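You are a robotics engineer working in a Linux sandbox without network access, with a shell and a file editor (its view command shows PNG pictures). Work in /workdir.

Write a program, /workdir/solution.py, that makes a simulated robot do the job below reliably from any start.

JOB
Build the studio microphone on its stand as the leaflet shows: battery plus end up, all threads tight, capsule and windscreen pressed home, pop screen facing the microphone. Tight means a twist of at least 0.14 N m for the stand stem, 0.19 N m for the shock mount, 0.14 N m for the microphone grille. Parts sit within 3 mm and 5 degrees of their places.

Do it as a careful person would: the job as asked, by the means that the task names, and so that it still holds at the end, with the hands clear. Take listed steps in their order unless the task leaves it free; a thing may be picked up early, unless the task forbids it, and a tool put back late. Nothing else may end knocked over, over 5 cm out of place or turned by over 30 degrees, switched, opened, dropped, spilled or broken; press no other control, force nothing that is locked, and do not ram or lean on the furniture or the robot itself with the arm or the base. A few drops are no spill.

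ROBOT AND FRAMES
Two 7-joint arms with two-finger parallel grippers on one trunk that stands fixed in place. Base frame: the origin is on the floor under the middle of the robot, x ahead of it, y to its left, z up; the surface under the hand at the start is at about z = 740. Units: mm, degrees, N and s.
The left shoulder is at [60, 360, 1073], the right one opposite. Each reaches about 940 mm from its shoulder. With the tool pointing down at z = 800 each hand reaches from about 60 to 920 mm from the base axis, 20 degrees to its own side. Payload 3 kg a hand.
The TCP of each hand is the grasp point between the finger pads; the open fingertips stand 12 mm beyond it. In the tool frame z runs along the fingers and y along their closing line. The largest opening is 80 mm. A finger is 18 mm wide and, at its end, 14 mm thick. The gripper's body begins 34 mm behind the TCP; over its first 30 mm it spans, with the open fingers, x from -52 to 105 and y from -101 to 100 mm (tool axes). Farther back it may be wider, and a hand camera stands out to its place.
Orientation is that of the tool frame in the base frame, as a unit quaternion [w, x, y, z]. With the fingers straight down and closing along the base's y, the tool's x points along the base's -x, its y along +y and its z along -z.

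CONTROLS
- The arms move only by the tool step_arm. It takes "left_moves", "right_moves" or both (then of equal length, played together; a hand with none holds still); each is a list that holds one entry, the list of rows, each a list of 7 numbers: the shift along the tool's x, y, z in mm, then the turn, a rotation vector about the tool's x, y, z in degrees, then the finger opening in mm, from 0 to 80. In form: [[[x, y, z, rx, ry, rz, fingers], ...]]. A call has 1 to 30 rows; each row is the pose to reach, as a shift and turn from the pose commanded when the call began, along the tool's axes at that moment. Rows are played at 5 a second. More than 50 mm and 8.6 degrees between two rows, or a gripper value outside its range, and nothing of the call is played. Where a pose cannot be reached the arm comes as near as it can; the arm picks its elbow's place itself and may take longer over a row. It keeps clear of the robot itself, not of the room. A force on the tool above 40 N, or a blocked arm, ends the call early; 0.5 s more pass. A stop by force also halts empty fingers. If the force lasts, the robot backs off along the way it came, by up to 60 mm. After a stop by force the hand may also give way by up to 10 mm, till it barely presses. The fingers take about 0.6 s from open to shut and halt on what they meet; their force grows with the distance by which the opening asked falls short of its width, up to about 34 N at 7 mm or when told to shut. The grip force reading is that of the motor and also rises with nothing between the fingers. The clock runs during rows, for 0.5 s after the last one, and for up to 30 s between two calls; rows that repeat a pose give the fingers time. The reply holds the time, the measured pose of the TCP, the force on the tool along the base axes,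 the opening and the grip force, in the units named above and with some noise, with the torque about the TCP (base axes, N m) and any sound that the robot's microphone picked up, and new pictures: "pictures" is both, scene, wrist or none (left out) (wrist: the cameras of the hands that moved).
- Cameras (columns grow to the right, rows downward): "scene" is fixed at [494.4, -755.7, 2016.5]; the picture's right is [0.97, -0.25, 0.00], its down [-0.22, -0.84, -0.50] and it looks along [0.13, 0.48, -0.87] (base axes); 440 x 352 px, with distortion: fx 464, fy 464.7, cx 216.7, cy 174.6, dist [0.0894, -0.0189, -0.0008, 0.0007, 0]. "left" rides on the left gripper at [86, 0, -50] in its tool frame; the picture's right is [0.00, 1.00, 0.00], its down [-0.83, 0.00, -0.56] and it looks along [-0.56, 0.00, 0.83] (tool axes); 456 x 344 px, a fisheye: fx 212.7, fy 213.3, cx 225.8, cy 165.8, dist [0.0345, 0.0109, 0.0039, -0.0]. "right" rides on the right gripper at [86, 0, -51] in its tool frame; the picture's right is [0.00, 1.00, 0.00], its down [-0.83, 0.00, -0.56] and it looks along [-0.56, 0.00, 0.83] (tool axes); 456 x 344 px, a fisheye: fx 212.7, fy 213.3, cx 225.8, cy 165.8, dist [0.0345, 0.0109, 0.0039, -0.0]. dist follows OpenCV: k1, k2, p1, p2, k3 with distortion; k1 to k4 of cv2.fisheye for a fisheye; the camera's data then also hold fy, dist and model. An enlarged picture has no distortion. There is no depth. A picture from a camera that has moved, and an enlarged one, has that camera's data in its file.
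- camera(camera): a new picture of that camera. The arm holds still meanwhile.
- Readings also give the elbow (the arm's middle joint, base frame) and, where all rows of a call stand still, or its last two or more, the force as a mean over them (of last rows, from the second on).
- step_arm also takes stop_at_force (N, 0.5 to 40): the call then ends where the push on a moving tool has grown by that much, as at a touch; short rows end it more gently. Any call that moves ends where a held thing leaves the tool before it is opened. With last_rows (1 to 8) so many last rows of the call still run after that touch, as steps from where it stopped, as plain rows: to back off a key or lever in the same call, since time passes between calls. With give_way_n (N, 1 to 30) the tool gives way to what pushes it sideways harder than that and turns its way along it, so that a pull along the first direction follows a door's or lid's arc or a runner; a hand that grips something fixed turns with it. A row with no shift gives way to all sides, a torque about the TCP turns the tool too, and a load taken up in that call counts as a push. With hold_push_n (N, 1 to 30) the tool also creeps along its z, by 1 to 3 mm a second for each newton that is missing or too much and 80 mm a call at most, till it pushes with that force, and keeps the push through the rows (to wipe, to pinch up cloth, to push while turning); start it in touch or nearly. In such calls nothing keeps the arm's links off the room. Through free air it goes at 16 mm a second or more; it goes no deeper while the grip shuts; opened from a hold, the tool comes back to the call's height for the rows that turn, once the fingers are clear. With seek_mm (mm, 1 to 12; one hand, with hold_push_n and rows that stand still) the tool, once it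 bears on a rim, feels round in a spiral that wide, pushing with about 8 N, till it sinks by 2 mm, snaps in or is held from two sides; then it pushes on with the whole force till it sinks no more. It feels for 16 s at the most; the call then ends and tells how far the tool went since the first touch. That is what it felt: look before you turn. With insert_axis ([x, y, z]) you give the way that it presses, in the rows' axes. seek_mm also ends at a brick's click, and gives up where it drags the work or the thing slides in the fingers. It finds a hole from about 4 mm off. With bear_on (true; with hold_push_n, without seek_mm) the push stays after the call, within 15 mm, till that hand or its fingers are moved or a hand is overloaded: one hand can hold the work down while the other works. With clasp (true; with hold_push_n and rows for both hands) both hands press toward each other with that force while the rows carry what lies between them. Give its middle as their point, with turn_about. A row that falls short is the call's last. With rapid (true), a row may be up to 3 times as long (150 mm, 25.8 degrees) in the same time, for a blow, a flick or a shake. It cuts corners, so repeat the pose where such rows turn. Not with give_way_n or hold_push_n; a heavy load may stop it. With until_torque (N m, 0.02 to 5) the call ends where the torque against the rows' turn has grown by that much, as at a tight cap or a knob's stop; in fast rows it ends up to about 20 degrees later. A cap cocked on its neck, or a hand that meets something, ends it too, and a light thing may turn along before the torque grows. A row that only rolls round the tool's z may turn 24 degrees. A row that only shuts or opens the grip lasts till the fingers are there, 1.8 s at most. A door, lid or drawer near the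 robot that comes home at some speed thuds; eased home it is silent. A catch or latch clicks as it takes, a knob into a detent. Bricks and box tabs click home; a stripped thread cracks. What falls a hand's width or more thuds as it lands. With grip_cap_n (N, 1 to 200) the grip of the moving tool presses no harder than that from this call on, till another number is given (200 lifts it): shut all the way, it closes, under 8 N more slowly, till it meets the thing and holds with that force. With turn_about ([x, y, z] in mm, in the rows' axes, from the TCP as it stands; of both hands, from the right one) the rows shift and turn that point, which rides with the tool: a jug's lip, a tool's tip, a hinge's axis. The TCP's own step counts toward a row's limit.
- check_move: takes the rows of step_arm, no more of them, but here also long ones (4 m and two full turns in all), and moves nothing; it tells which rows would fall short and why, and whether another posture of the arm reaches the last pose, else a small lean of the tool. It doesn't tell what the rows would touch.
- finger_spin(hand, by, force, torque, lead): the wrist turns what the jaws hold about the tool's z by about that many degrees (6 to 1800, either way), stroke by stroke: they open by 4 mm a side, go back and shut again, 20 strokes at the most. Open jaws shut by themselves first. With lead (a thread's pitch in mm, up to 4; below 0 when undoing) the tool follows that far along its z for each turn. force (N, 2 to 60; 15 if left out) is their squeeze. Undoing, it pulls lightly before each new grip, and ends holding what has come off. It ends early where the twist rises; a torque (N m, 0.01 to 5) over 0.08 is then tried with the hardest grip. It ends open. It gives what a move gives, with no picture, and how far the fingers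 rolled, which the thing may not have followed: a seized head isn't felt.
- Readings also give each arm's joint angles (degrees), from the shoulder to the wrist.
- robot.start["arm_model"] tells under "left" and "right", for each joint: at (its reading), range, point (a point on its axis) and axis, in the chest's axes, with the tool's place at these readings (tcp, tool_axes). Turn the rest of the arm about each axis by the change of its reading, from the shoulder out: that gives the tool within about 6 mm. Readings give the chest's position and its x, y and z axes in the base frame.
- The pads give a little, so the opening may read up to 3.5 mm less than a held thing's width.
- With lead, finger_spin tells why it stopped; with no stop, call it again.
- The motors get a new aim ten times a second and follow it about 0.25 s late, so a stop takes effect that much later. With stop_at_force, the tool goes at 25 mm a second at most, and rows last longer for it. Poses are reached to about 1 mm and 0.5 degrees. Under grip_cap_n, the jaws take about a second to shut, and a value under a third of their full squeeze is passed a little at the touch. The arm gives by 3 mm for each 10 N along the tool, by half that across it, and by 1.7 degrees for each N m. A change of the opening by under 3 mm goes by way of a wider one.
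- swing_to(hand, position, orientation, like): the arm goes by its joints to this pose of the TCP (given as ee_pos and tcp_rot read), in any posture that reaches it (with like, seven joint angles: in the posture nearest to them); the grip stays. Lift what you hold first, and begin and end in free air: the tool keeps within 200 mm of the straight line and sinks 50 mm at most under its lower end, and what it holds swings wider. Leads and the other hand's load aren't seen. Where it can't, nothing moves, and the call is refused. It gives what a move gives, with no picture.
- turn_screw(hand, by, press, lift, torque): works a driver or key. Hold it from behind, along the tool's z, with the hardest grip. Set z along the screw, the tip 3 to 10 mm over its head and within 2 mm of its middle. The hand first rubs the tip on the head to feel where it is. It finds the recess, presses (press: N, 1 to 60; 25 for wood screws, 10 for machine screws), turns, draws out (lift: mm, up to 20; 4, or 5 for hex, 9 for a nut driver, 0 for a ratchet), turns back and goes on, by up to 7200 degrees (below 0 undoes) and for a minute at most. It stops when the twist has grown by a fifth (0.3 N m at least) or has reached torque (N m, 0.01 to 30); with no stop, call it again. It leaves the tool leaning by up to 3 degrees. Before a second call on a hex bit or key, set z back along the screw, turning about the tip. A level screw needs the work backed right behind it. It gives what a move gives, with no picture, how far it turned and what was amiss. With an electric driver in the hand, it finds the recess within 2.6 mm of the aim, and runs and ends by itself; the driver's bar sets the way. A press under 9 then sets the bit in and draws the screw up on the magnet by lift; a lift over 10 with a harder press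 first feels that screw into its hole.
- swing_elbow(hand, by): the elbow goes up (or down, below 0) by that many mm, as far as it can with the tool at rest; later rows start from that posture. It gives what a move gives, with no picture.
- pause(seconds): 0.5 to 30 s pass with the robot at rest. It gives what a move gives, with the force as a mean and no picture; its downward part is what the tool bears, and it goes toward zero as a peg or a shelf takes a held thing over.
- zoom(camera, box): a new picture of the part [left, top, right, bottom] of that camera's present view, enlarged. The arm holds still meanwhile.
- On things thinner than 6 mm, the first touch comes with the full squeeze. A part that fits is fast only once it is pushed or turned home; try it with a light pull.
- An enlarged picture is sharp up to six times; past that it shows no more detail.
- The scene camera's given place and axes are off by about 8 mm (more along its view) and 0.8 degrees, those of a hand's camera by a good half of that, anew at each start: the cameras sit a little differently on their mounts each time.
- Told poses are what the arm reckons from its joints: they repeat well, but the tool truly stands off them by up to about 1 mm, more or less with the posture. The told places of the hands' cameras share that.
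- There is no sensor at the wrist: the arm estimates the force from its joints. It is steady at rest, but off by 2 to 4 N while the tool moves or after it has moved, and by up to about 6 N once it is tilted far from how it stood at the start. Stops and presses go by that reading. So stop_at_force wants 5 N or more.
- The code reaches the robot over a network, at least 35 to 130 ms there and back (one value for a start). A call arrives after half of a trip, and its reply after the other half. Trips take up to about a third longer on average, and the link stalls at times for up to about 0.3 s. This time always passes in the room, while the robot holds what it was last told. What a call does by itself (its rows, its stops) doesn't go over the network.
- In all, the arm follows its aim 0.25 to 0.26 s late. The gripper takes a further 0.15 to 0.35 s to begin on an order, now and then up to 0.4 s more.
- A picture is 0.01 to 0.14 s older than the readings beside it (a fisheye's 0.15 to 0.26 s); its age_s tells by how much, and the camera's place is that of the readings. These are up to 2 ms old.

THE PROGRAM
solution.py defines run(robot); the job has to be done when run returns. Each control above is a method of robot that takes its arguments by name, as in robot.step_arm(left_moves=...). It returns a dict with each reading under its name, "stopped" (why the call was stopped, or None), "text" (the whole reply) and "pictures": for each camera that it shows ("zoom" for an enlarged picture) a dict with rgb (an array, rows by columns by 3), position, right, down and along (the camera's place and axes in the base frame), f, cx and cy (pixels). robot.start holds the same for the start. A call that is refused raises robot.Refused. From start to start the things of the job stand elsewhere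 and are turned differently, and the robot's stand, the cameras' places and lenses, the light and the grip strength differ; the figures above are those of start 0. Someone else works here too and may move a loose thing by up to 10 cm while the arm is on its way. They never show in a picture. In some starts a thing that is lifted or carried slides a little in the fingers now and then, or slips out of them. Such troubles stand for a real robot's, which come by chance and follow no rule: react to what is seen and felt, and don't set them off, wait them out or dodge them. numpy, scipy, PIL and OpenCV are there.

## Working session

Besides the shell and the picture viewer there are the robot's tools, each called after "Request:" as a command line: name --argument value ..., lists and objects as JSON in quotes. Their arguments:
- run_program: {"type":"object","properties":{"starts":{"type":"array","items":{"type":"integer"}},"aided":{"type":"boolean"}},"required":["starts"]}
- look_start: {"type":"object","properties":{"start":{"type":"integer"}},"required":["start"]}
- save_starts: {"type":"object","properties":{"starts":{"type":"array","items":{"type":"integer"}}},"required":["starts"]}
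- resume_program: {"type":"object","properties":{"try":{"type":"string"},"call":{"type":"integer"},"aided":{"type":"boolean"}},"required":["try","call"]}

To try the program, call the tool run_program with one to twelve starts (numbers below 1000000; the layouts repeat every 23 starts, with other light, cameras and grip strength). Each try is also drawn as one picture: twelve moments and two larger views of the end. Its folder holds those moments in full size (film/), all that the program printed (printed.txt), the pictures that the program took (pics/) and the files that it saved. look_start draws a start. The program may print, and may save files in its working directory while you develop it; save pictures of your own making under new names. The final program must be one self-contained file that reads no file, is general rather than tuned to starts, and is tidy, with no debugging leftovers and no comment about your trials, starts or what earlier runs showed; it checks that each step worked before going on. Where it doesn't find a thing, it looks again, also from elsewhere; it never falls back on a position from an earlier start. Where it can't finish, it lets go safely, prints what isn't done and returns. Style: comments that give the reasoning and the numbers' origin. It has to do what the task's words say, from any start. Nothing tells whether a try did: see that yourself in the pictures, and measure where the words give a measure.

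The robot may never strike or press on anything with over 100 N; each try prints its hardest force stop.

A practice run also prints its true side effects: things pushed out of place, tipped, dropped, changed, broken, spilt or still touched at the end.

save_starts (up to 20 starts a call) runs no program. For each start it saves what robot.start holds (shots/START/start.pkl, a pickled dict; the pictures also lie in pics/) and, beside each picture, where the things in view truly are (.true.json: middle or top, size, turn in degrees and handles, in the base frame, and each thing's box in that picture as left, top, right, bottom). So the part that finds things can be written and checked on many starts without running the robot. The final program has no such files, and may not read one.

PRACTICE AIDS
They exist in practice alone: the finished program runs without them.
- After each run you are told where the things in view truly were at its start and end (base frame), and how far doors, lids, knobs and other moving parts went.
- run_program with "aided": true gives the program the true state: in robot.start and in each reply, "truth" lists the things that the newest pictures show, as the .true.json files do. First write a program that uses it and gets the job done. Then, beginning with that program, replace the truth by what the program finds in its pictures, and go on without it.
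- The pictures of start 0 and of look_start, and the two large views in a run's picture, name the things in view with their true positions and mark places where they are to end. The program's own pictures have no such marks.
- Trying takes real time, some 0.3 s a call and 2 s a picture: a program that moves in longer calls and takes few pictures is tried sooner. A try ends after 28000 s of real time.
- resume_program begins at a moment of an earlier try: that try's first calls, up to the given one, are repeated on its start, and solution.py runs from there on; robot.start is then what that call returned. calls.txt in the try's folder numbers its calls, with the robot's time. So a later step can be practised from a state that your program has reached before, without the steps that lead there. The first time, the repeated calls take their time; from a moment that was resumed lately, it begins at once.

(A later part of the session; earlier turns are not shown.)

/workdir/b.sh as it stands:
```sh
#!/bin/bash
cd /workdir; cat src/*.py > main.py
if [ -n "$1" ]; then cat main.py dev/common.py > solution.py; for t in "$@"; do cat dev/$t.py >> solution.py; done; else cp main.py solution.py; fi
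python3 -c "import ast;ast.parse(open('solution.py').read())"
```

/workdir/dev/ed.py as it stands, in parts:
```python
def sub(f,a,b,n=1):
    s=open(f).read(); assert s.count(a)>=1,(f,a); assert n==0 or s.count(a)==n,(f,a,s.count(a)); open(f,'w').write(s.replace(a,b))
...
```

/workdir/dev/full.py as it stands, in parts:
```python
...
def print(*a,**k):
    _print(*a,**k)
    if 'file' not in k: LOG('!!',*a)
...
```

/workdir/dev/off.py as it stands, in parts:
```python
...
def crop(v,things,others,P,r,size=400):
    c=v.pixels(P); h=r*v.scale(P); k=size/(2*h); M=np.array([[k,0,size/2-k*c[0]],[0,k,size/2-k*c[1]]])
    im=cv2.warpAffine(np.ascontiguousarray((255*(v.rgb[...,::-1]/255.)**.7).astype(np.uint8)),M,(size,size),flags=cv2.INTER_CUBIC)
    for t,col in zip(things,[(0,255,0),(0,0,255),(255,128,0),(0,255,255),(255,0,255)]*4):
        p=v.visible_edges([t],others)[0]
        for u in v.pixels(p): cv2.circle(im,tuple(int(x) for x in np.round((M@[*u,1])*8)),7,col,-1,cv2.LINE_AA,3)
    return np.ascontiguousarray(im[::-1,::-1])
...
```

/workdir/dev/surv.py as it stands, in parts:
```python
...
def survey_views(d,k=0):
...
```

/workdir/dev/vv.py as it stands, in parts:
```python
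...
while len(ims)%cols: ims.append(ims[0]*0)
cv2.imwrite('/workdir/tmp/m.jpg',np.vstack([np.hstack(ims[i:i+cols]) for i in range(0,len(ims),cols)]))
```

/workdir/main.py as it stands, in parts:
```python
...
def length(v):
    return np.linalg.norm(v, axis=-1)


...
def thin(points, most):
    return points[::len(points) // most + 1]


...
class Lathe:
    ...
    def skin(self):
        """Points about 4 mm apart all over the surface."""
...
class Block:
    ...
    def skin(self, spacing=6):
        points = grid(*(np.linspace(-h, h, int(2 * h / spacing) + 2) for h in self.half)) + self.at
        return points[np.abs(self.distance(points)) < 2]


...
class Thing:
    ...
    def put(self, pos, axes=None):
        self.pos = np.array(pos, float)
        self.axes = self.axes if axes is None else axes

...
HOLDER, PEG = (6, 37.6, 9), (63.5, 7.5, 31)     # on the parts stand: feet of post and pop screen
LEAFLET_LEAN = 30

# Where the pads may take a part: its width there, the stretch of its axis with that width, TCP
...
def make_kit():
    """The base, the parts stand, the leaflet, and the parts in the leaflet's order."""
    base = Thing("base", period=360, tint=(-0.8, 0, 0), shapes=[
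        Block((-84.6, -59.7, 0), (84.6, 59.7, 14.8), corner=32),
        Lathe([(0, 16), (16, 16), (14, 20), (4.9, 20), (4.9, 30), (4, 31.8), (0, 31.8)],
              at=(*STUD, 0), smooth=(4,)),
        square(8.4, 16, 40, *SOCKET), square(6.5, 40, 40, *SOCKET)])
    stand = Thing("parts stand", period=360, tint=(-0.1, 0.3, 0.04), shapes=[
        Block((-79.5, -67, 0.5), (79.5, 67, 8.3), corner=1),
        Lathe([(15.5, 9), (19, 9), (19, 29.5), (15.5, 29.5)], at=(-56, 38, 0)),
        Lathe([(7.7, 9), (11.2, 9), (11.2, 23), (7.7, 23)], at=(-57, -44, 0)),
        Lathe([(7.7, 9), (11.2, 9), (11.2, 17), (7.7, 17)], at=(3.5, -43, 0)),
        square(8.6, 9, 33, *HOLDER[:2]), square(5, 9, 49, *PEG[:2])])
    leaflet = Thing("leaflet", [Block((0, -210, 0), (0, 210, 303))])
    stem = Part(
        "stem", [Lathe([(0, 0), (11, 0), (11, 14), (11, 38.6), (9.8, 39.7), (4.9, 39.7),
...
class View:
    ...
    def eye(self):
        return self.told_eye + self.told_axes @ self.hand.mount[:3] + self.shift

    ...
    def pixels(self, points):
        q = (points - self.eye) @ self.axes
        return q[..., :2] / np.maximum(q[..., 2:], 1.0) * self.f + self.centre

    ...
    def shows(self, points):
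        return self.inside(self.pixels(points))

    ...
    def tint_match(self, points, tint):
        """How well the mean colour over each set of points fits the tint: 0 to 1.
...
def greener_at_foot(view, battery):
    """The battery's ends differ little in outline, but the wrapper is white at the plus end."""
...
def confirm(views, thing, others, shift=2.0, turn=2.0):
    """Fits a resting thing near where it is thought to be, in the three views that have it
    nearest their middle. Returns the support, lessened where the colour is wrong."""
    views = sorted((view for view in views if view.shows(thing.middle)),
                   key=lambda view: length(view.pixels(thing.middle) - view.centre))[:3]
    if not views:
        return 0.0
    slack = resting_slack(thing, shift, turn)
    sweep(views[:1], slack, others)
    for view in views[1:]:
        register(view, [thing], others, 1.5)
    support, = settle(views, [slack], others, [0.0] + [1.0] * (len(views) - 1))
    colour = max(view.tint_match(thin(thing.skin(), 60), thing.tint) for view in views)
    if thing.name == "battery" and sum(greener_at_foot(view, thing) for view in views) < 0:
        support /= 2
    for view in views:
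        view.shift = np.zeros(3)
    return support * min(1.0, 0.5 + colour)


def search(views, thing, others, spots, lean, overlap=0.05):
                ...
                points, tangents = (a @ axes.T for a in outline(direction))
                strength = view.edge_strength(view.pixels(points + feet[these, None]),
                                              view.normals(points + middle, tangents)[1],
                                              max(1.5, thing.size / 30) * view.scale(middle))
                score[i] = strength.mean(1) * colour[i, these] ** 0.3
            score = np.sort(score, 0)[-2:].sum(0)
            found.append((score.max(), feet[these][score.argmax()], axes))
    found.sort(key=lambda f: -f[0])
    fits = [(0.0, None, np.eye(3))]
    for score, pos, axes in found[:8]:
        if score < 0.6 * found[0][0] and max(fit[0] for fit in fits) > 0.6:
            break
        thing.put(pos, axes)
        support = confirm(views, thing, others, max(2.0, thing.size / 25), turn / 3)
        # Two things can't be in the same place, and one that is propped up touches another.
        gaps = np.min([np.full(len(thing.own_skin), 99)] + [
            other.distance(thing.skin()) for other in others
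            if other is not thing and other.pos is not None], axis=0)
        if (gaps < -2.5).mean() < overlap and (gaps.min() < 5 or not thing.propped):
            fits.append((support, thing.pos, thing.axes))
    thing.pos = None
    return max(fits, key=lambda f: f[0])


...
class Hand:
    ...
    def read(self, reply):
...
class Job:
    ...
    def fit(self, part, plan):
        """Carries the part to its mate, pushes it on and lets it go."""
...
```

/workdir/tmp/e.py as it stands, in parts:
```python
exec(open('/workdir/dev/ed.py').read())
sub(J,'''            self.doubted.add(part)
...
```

```bash
cd /workdir && cat dev/full.py dev/common.py dev/ed.py dev/s.py dev/surv.py dev/off.py; cat tmp/t11.py
```

```text
import sys,os
RESUME=None
PRE=None
_n=[0]; QUIET=[0]; JOB=[None]
def draw(views,things,others,tag):
    ims=[]
    for v in views:
        im=np.ascontiguousarray((255*(v.rgb[...,::-1]/255.)**.7).astype(np.uint8))
        for t,col in zip(things,[(0,255,0),(0,0,255),(255,128,0),(0,255,255),(255,0,255)]*4):
            if t.pos is None: continue
            for u in v.pixels(v.visible_edges([t],others)[0]): cv2.circle(im,tuple(int(x) for x in np.round(u*8)),6,col,-1,cv2.LINE_AA,3)
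        ims.append(cv2.resize(np.ascontiguousarray(im[::-1,::-1]),(456,456)))
    im=np.hstack(ims); cv2.putText(im,tag,(3,30),0,.5,(0,255,255))
    _n[0]+=1; cv2.imwrite('fit_%03d.jpg'%_n[0],im); return 'fit_%03d'%_n[0]
def tr(t):
    q=Count.truth.get(t.name)
    return q and 'true %s z%s yaw %s tilt %s'%(q['centre'],q['foot_top_z'][0],q['yaw'],q['tilt'])
def state(j):
    return dict(n=j.robot.n,T=[(t.pos,t.axes) for t in j.things],H=[dict(mount=h.mount,table_tint=h.table_tint,rest_joints=h.rest_joints,grip=h.grip,pos=h.pos,axes=h.axes,pose=h.pose,width=h.width,held=h.held and h.held.name,held_at=getattr(h,'held_at',None),held_axes=getattr(h,'held_axes',None)) for h in j.hands],stack=[t.name for t in j.stack],surveys=j.surveys,area=j.planner.area,walls=[(w.at,w.half) for w in j.planner.walls])
os.makedirs('v',exist_ok=True)
_zoom=Hand.zoom
def zoom(self,point,radius):
    v=_zoom(self,point,radius); j=JOB[0]; v.n=j.robot.n
    pickle.dump(dict(state(j),side=self.side,png=cv2.imencode('.png',v.rgb)[1],pic=dict(f=v.f,cx=v.centre[0],cy=v.centre[1],position=v.told_eye,right=v.told_axes[:,0],down=v.told_axes[:,1],along=v.told_axes[:,2]),truth=dict(Count.truth)),open('v/%04d.pkl'%v.n,'wb'))
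    return v
Hand.zoom=zoom
_settle=settle
def settle(views,slacks,others,*a,**k):
    s=_settle(views,slacks,others,*a,**k); who=sys._getframe(1).f_code.co_name
    if who=='confirm': who=sys._getframe(2).f_code.co_name
    if who in('align','pick','take_from_the_side','calibrate','slide'):
        f=draw(views,[t for sl in slacks for t in sl.things],others,who)
        LOG('   #',who,f,s,*[(sl.things[0].name,sl.change) for sl in slacks],'shift',views[-1].shift)
        if who=='align':
            p=slacks[0].things[0]; LOG('   # off',p.pos-p.place(p.mouth)[0],'lean %.1f skew %.1f'%(p.lean,p.skew),'held_at',(p.pos-views[0].hand.pos)@views[0].hand.axes-views[0].hand.held_at,tr(p))
    elif who in('check_unmoved','find_on_mate','find_leaflet','in_bore'):
        t=slacks[0].things[0]; LOG('   #',who,t.name,s,t.pos,'%.1f'%t.yaw)
    return s
def hook(name,after=None):
    f=getattr(Job,name)
    def g(self,*a):
        LOG('>>',name,*[getattr(x,'name',None) or getattr(x,'side',None) or (x.hand.side+' cost %.0f pick %s place %s lift %d tcp %s op %d'%(x.cost,x.pick.pose,x.place.pose,x.place.lift,x.grasp.tcp,x.grasp.opening) if isinstance(x,Plan) else '') for x in a],'cpu %.0f'%time.process_time(),time.strftime('%H:%M:%S'))
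        r=f(self,*a)
        if after: after(self,r,*a)
        return r
    setattr(Job,name,g)
def after_survey(j,r):
    for t in j.things: LOG('   #',t.name,t.pos,'yaw %.1f lean %.0f'%(t.yaw,t.lean),tr(t))
    LOG('   # mounts',j.hands[0].mount,j.hands[1].mount)
def after_look(j,views,*a): j.last=views
def after_mate(j,r,hands,p): LOG('   # on mate',draw(j.last,[p,p.mate],j.things,'on mate'),p.pos is not None and ('level %.2f (seat %.1f stop %.1f)'%(p.level,p.seat,p.stop),p.pos-p.place(p.level)[0],'skew %.1f'%p.skew),tr(p),'base',j.base.pos,tr(j.base))
def after_shines(j,r,p): LOG('   # shines',r,tr(p))
def after_inspect(j,r,p,spot):
    LOG('   # inspect',p.name,r,'spot',spot,*(('middle',p.middle,'lean %.0f yaw %.0f'%(p.lean,p.yaw),draw(LASTV[0],[p],j.things,'inspect')) if r else ()),tr(p))
LASTV=[None]; _search=search
def search(views,thing,others,spots,lean,*a):
    t0=time.process_time(); r=_search(views,thing,others,spots,lean,*a); LASTV[0]=views
    if sys._getframe(1).f_code.co_name!='find' or JOB[0].surveys>1: LOG('   # search',thing.name,len(views),lean,'%.2f'%r[0],r[1],'%.0fs'%(time.process_time()-t0),[v.n for v in views[:1]])
    return r
hook('inspect',after_inspect); hook('in_bore',after_shines); hook('survey',after_survey); hook('look_at_stack',after_look); hook('find_on_mate',after_mate)
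for n in 'pick fit set_down put_aside withdraw take_from_the_side screw square_up'.split(): hook(n)
hook('slide',lambda j,r,h: LOG('   # slid %.1f'%r))
_tighten=Job.tighten
def tighten(hand,part,idle):
    T=[]; st=Hand.step
    def step(s,rows,**k): r=st(s,rows,**k); T.append((s.twist-idle,s.pose[3])); return r
    Hand.step=step
    try: r=_tighten(hand,part,idle)
    finally: Hand.step=st
    T=np.array(T); LOG('   # tighten',part.name,r>part.thread.twist+MARGIN,'idle %.2f'%idle,' '.join('%.2f'%t for t in T[:,0]),'| dyaw',' '.join('%.1f'%t for t in -np.diff(T[:,1]))); return r
Job.tighten=staticmethod(tighten)
_persist=Job.persist
def persist(self,step,*a):
    if step.__name__ in('add','screw') and not self.in_doubt:
        self.hands[0].call('pause',seconds=.5)
        pickle.dump(dict(state(self),start={k:v for k,v in self.robot.start.items()}),open('v/ck_%s_%s.pkl'%(step.__name__,a[0].name.split()[-1]),'wb')); LOG('>> CK',step.__name__,a[0].name,self.robot.n)
    return _persist(self,step,*a)
Job.persist=persist
_print=print
def print(*a,**k):
    _print(*a,**k)
    if 'file' not in k: LOG('!!',*a)
def restore(j,st):
    N={t.name:t for t in j.things}
    for t,(p,a) in zip(j.things,st['T']): t.pos,t.axes=p,a
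    for h,d in zip(j.hands,st['H']):
        for k in('mount','table_tint','rest_joints','grip'): setattr(h,k,d[k])
    j.stack[:]=[N[n] for n in st['stack']]; j.surveys=st['surveys']; j.in_doubt=False
    j.planner.area=st['area']; j.planner.walls=[Block(a-h,a+h) for a,h in st['walls']]
_run=run; _init=Job.__init__
def init(self,robot): _init(self,robot); JOB[0]=self
Job.__init__=init
def run(robot):
    if not RESUME: return _run(Count(robot))
    st=pickle.load(open('/workdir/runs/'+RESUME,'rb')); now=robot.start; robot=Count(robot,st['n']); robot.start=st['start']
    j=Job(robot); restore(j,st)
    for h in j.hands: h.read(now)
    if PRE: PRE(j)
    for p in j.parts:
        if p in j.stack: continue
        j.persist(j.add,p)
        j.stack.append(p); j.restack(); print('in place:',p.name)
    for h in j.hands: j.park(h)

# ---- dev helpers
import pickle, time
TRUE={'stand stem':'stem','shock mount':'shock mount','microphone body':'body','name cube':'name cube','green battery':'battery','orange channel ring':'ring','microphone capsule':'capsule','microphone grille':'grille','red windscreen':'windscreen','square post':'post','pop screen':'pop screen','microphone stand base':'base','microphone parts stand':'parts stand'}
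np.set_printoptions(precision=2,suppress=True,linewidth=200)
def LOG(*a):
    with open('log.txt','a') as o: print(*a,file=o)
class Count:
    truth={}
    def __init__(s,robot,n=0): s._r=robot; s.n=n; s.start=robot.start; s.Refused=robot.Refused; s.take(robot.start)
    def take(s,r):
        for t in r.get('truth') or []: Count.truth[TRUE.get(t['name'],t['name'])]=t
    def __getattr__(s,k):
        f=getattr(s._r,k)
        def g(**kw):
            s.n+=1; r=f(**kw); s.take(r)
            side='right' if 'right_moves' in kw or 'right' in (kw.get('hand'),kw.get('camera')) else 'left'
            ex=[l[:170] for l in r['text'].split('\n') if not l.startswith(('clock','left_','right_','chest','stops so far')) and 'joints allow' not in l]
            if k=='zoom': LOG(s.n,k,side[0])
            elif side+'_ee_pos' in r: LOG(s.n,k[:5],side[0],r['clock'],r[side+'_ee_pos'],'F',r[side+'_force'],'T',r[side+'_torque'][2],'w',r[side+'_width'],[round(j) for j in r[side+'_joint angles']],*ex)
            else: LOG(s.n,k,*ex)
            return r
        return g
def sub(f,a,b,n=1):
    s=open(f).read(); assert s.count(a)>=1,(f,a); assert n==0 or s.count(a)==n,(f,a,s.count(a)); open(f,'w').write(s.replace(a,b))
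def between(f,a,b,new):
    s=open(f).read(); i=s.index(a); j=s.index(b,i); open(f,'w').write(s[:i]+new+s[j:])
A,B,C,D,J=['/workdir/src/%s.py'%x for x in 'a_core b_vision c_hand d_plan e_job'.split()]; F='/workdir/dev/full.py'
"""s.py dir... : summary of dev runs"""
import sys,re
for d in sys.argv[1:]:
    L=open(d+'/log.txt').read().split('\n'); print('=====',d,len([l for l in L if l[:1].isdigit()]),'calls')
    cur=''; row={}
    for l in L:
        m=re.match(r'>> CK add (.*) (\d+)',l)
        if m: cur=m[1]; row.setdefault(cur,['@'+m[2]])
        R=row.setdefault(cur,[])
        if l.startswith('>> fit'): m=re.search(r'(left|right) cost (\d+) pick \[(.*?)\]',l); R.append('%s%s t%d'%(m[1][0],m[2],float(m[3].split()[-1])))
        elif l.startswith('>> set_down'): R.append('SETDOWN')
        elif l.startswith('   # pick'): R.append('p'+re.search(r'\[(.*?)\]',l)[1])
        elif l.startswith('   # align'): R.append('a'+'/'.join(re.search(r'\[(.*?)\]',l)[1].split()))
        elif l.startswith('   # on mate'): m=re.search(r'level (\S+) \(seat (\S+)',l); R.append('L%+.1f'%(float(m[1])-float(m[2])) if m else 'ABSENT')
        elif l.startswith('   # shines'): R.append(l[5:])
        elif l.startswith('   # tighten'): m=re.search(r'(True|False) idle \S+ (.*) \|',l); R.append('T(%s)'%' '.join(m[2].split()[-4:]) if m[1]=='True' else 'f%d'%len(m[2].split()))
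        elif l.startswith('!!') and 'in place' not in l: R.append('\n      '+l[:200]+'\n     ')
        elif l[:1].isdigit() and ('heard' in l and 'snap' not in l or 'stopped' in l and 'torque grew' not in l): R.append('<%s %s>'%(l.split()[0],l.split(']')[-1].strip()[:70]))
    for k,R in row.items(): print(' %-11s'%k,*R)
"""surv.py dir [k]: replays the k-th survey's searches offline"""
exec(open('/workdir/dev/dbg.py').read())
import re,resource
def rss(): return resource.getrusage(resource.RUSAGE_SELF).ru_maxrss//1024
def survey_views(d,k=0):
    L=open('/workdir/runs/'+d+'/log.txt').read().split('\n'); i=[i for i,l in enumerate(L) if l.startswith('>> survey')][k]
    ns=[int(l.split()[0]) for l in L[i:] if re.match(r'\d+ zoom',l)]
    e=[n for n,l in enumerate(L) if n>i and l.startswith('   # mounts')][0]
    after=[int(l.split()[0]) for l in L[e:] if re.match(r'\d+ zoom',l)]
    j,N,K=scene(d,after[0] if k==0 else ns[0]); K2=make_kit(); near,far=[],[]
    for n in ns[:8 if k else 14]:
        v,_,q=load('/workdir/runs/'+d,n,K2); v.hand=j.hands[q['side']=='right']
        (near if length(v.pixels(np.array([v.eye[0]+226,v.eye[1],740]))-np.array(v.rgb.shape[1::-1])/2)<70 else far).append(v)
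    truth=pickle.load(open('/workdir/runs/%s/v/%04d.pkl'%(d,ns[7 if k else 13]),'rb'))['truth']
    return j,N,near,far,truth
if __name__=='__main__':
  for d in sys.argv[1:]:
    j,N,near,far,truth=survey_views(d); print(d,len(near),len(far),rss()); t0=time.time(); was={t:t.pos for t in j.things}
    for t in j.things: t.pos=None
    j.find(near,j.base); j.base.pos[2]=TABLE; j.find_leaflet(far); out=['leaf %.0f'%length(j.leaflet.pos-was[j.leaflet]),rss()]
    for t in [j.stand,*j.parts[-2:],*j.parts[:-2]]:
        if not j.on_holder(near,t): j.find(near,t)
        out.append('%s %s'%(t.name[-4:],'NONE' if t.pos is None else '%.1f'%length(t.pos-was[t]) if was[t] is not None else 'new'))
    print('  ',*out,rss(),'%.0fs'%(time.time()-t0),flush=True)
"""offline helpers"""
import pickle,glob,json,time,sys
exec(open('/workdir/main.py').read())
np.set_printoptions(precision=2,suppress=True,linewidth=200)
TRUE={'stand stem':'stem','shock mount':'shock mount','microphone body':'body','name cube':'name cube','green battery':'battery','orange channel ring':'ring','microphone capsule':'capsule','microphone grille':'grille','red windscreen':'windscreen','square post':'post','pop screen':'pop screen','microphone stand base':'base','microphone parts stand':'parts stand'}
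class FH:
    def __init__(s,side,mount): s.side,s.mount=side,mount
def load_views(d):
    H={k:FH(k,d.get('mount',{}).get(k,np.zeros(6))) for k in ('left','right')}; vs=[]
    for side,pic,gs in d['views']:
        v=View(pic,H[side],[])
        for p,a in gs:
            g=Thing('gripper',gripper_shapes(80)); g.put(p,a); v.grippers.append(g)
        vs.append(v)
    return vs,H
def crop(v,things,others,P,r,size=400):
    c=v.pixels(P); h=r*v.scale(P); k=size/(2*h); M=np.array([[k,0,size/2-k*c[0]],[0,k,size/2-k*c[1]]])
    im=cv2.warpAffine(np.ascontiguousarray((255*(v.rgb[...,::-1]/255.)**.7).astype(np.uint8)),M,(size,size),flags=cv2.INTER_CUBIC)
    for t,col in zip(things,[(0,255,0),(0,0,255),(255,128,0),(0,255,255),(255,0,255)]*4):
        p=v.visible_edges([t],others)[0]
        for u in v.pixels(p): cv2.circle(im,tuple(int(x) for x in np.round((M@[*u,1])*8)),7,col,-1,cv2.LINE_AA,3)
    return np.ascontiguousarray(im[::-1,::-1])
class OH: pass
def load(d,n,things=None):
    """a saved zoom of a dev run -> (view, things by name, record)"""
    q=pickle.load(open('%s/v/%04d.pkl'%(d,n),'rb')); base,stand,leaf,parts=things or make_kit(); O=[base,stand,leaf,*parts]
    for t,(p,a) in zip(O,q['T']): t.pos,t.axes=p,a
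    H=q['H'][q['side']=='right']; h=OH(); h.mount,h.table_tint,h.side,h.pos,h.axes=H['mount'],H['table_tint'],q['side'],H['pos'],H['axes']; gs=[]
    for x in q['H']: g=Thing('gripper',gripper_shapes(round(x['width']))); g.put(x['pos'],x['axes']); gs.append(g)
    if q['side']=='right': gs.reverse()
    return View(dict(q['pic'],rgb=cv2.imdecode(q['png'],1)),h,gs),{t.name:t for t in O},q
exec(open('/workdir/dev/surv.py').read().split("if __name__")[0])
j,N,near,far,truth=survey_views('040_start82',0); p=N['capsule']; p.pos=None
_c=confirm
def confirm(views,thing,*a):
    was=thing.pos.copy(); s=_c(views,thing,*a); f=sys._getframe(1).f_locals
    print('%.2f'%f['score'],was,'->',thing.pos,'%.2f'%s,len(f['found'])); return s
print(search(near,p,j.things,j.spots(p),0)[:2])
for v in near:
    P=np.array([686,64,756.])
    if v.shows(P): print(v.hand.side,v.pixels(P),v.scale(P),v.hand.mount)
```

```bash
cd /workdir && cp -r src old/src_v7 && cat dev/dbg.py && cat > tmp/p1.py <<'EOF'
exec(open('/workdir/dev/ed.py').read())
sub(A,'''LEAFLET_LEAN = 30
''','''STAND_TINT = (-0.1, 0.3, 0.04)
LEAFLET_LEAN = 30
''')
sub(A,'period=360, tint=(-0.1, 0.3, 0.04), shapes','period=360, tint=STAND_TINT, shapes')
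sub(B,'''    colour = max(view.tint_match(thin(thing.skin(), 60), thing.tint) for view in views)
    if thing.name == "battery" and sum(greener_at_foot(view, thing) for view in views) < 0:
        support /= 2
''','''    colour, stand = (max(view.tint_match(thin(thing.skin(), 60), tint) for view in views)
                     for tint in (thing.tint, STAND_TINT))
    # The parts stand's round holders look much like the capsule, but are paler.
    if thing.name == "capsule" and stand > colour:
        support /= 2
    if thing.name == "battery" and sum(greener_at_foot(view, thing) for view in views) < 0:
        support /= 2
''')
sub(B,'''    fits = [(0.0, None, np.eye(3))]
    for score, pos, axes in found[:8]:
        if score < 0.6 * found[0][0] and max(fit[0] for fit in fits) > 0.6:
            break
''','''    best, best_merit = (0.0, None, np.eye(3)), 0.0
    for score, pos, axes in found[:8]:
        if score <= 0 or (score < 0.6 * found[0][0] and best[0] > 0.6):
            break
''')
sub(B,'''        if (gaps < -2.5).mean() < overlap and (gaps.min() < 5 or not thing.propped):
            fits.append((support, thing.pos, thing.axes))
    thing.pos = None
    return max(fits, key=lambda f: f[0])
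''','''        possible = (gaps < -2.5).mean() < overlap and (gaps.min() < 5 or not thing.propped)
        if possible and support * score ** 0.5 > best_merit:
            best, best_merit = (support, thing.pos, thing.axes), support * score ** 0.5
    thing.pos = None
    return best
''')
EOF
python3 tmp/p1.py && ./b.sh full && time python3 tmp/t11.py
```

```text
exec(open('/workdir/dev/plan_off.py').read().split("if __name__")[0])
def scene(d,n):
    j=Job(RB); K=(j.base,j.stand,j.leaflet,j.parts); v,N,q=load('/workdir/runs/'+d,n,K)
    j.stack[:]=[N[k] for k in q['stack']]; j.planner.area=q['area']; j.planner.walls=[Block(a-h,a+h) for a,h in q['walls']]
    for h,x in zip(j.hands,q['H']): h.mount,h.table_tint=x['mount'],x['table_tint']
    return j,N,K
1.50 [682.  64. 740.] -> [680.49  64.72 739.95] 0.57 12
0.89 [ 674. -168.  749.] -> [ 674.89 -169.95  749.04] 0.29 12
0.81 [ 746. -252.  749.] -> [ 743.83 -255.29  749.05] 0.76 12
0.67 [706. 376. 740.] -> [708.64 378.44 740.04] 0.54 12
0.64 [ 658. -236.  749.] -> [ 658.72 -235.9   749.02] 0.23 12
0.52 [ 702. -300.  749.] -> [ 701.67 -299.79  748.97] 0.59 12
0.46 [ 710. -524.  740.] -> [ 713.02 -525.03  740.08] 0.20 12
0.43 [ 750. -180.  749.] -> [ 750.   -186.08  748.99] 0.55 12
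(np.float64(0.5744421906693712), array([680.49,  64.72, 739.95]))
left [130.22 238.64] 0.8561463816708149 [-1.25  2.63 -3.05  0.6  -0.13 -0.23]
left [283.93 239.48] 0.8570381219523613 [-1.25  2.63 -3.05  0.6  -0.13 -0.23]
right [431.49 239.91] 0.8561744102911016 [ 3.48 -1.54 -1.39 -0.    0.53 -0.24]
right [277.21 237.5 ] 0.8606774745966853 [ 3.48 -1.54 -1.39 -0.    0.53 -0.24]
real	0m2.818s
user	0m2.614s
sys	0m0.353s
```

```bash
cd /workdir && cat > tmp/t12.py <<'EOF'
exec(open('/workdir/dev/surv.py').read().split("if __name__")[0])
j,N,near,far,truth=survey_views('040_start82',0); p=N['capsule']; p.pos=None
for k,t in truth.items(): print(k,t['centre'])
ims=[]
for pos in ([680.49,64.72,739.95],[743.83,-255.29,749.05],[701.67,-299.79,748.97],[708.64,378.44,740.04]):
    p.put(pos,np.eye(3))
    vs=sorted((v for v in near if v.shows(p.middle)),key=lambda v: length(v.pixels(p.middle)-v.centre))[:2]
    print(pos,[['%.2f'%v.tint_match(thin(p.skin(),60),t) for t in (p.tint,STAND_TINT)] for v in vs])
    ims.append(np.vstack([crop(v,[p],j.things,p.middle,45,300) for v in (vs*2)[:2]]))
cv2.imwrite('/workdir/tmp/m.jpg',np.hstack(ims))
EOF
python3 tmp/t12.py; grep -n "setback\|>> survey\|inspect capsule\|search capsule" runs/040_start82/log.txt | head -60
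```

```text
body [766.0, -112.0, 797.0]
name cube [868.0, 255.0, 755.0]
battery [649.0, -99.0, 765.0]
ring [719.0, 381.0, 744.0]
post [748.0, -255.0, 819.0]
pop screen [706.0, -305.0, 824.0]
stem [673.0, 135.0, 765.0]
shock mount [781.0, 219.0, 765.0]
capsule [686.0, 64.0, 756.0]
grille [658.0, 345.0, 765.0]
windscreen [680.0, 250.0, 767.0]
parts stand [712.0, -241.0, 764.0]
base [790.0, 25.0, 760.0]
clear tube [830.0, -475.0, 815.0]
brass collar [730.0, -515.0, 749.0]
top bush [730.0, -615.0, 748.0]
striped drum [835.0, -565.0, 799.0]
[680.49, 64.72, 739.95] [['0.97', '0.24'], ['0.94', '0.29']]
[743.83, -255.29, 749.05] [['0.74', '0.48'], ['0.74', '0.30']]
[701.67, -299.79, 748.97] [['0.31', '0.22'], ['0.57', '0.59']]
[708.64, 378.44, 740.04] [['0.50', '0.38'], ['0.62', '0.45']]
4:>> survey cpu 0 05:19:56
609:!! setback: the capsule slipped out of the fingers
615:>> survey cpu 169 05:44:41
635:   # search capsule 8 0 0.48 [ 674.41 -171.9   748.98] 2s [378]
636:   # search capsule 8 90 0.68 [ 781.   -197.14  760.71] 4s [378]
637:   # search capsule 8 180 0.67 [ 747.59 -255.53  781.04] 1s [378]
638:>> inspect capsule  cpu 180 05:45:34
646:   # search capsule 3 0 0.32 [ 750.11 -193.59  749.07] 1s [398]
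647:   # search capsule 3 90 0.40 [ 773.13 -182.61  760.6 ] 2s [398]
648:   # search capsule 3 180 0.29 [ 757.98 -195.47  781.13] 1s [398]
649:   # search capsule 3 75 0.38 [ 769.1  -180.92  758.  ] 3s [398]
650:   # search capsule 3 105 0.36 [ 773.85 -187.13  769.5 ] 3s [398]
651:   # search capsule 3 60 0.48 [ 771.69 -181.97  755.2 ] 2s [398]
652:   # search capsule 3 120 0.40 [ 752.31 -190.64  774.8 ] 3s [398]
653:   # search capsule 3 15 0.35 [ 749.78 -189.89  750.86] 2s [398]
654:   # search capsule 3 30 0.41 [ 768.68 -186.68  751.93] 2s [398]
655:   # search capsule 3 45 0.50 [ 765.52 -182.26  753.25] 3s [398]
656:   # search capsule 3 135 0.44 [ 753.9  -206.63  777.04] 3s [398]
657:   # search capsule 3 150 0.40 [ 753.5  -193.18  782.01] 3s [398]
658:   # search capsule 3 165 0.41 [ 755.39 -194.08  782.11] 3s [398]
659:   # inspect capsule True spot [ 765.   -196.99  760.73] middle [ 759.08 -192.19  764.02] lean 48 yaw -123 fit_044 true [686.0, 64.0, 756.0] z740.0 yaw 55.0 tilt 0
675:!! setback: no hand can take the capsule where it is
681:>> survey cpu 218 05:47:10
715:!! setback: no hand can take the capsule where it is
717:>> survey cpu 227 05:47:52
752:!! setback: no hand can take the capsule where it is
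754:>> survey cpu 236 05:48:45
789:!! setback: no hand can take the capsule where it is
791:>> survey cpu 246 05:49:48
826:!! setback: no hand can take the capsule where it is
```

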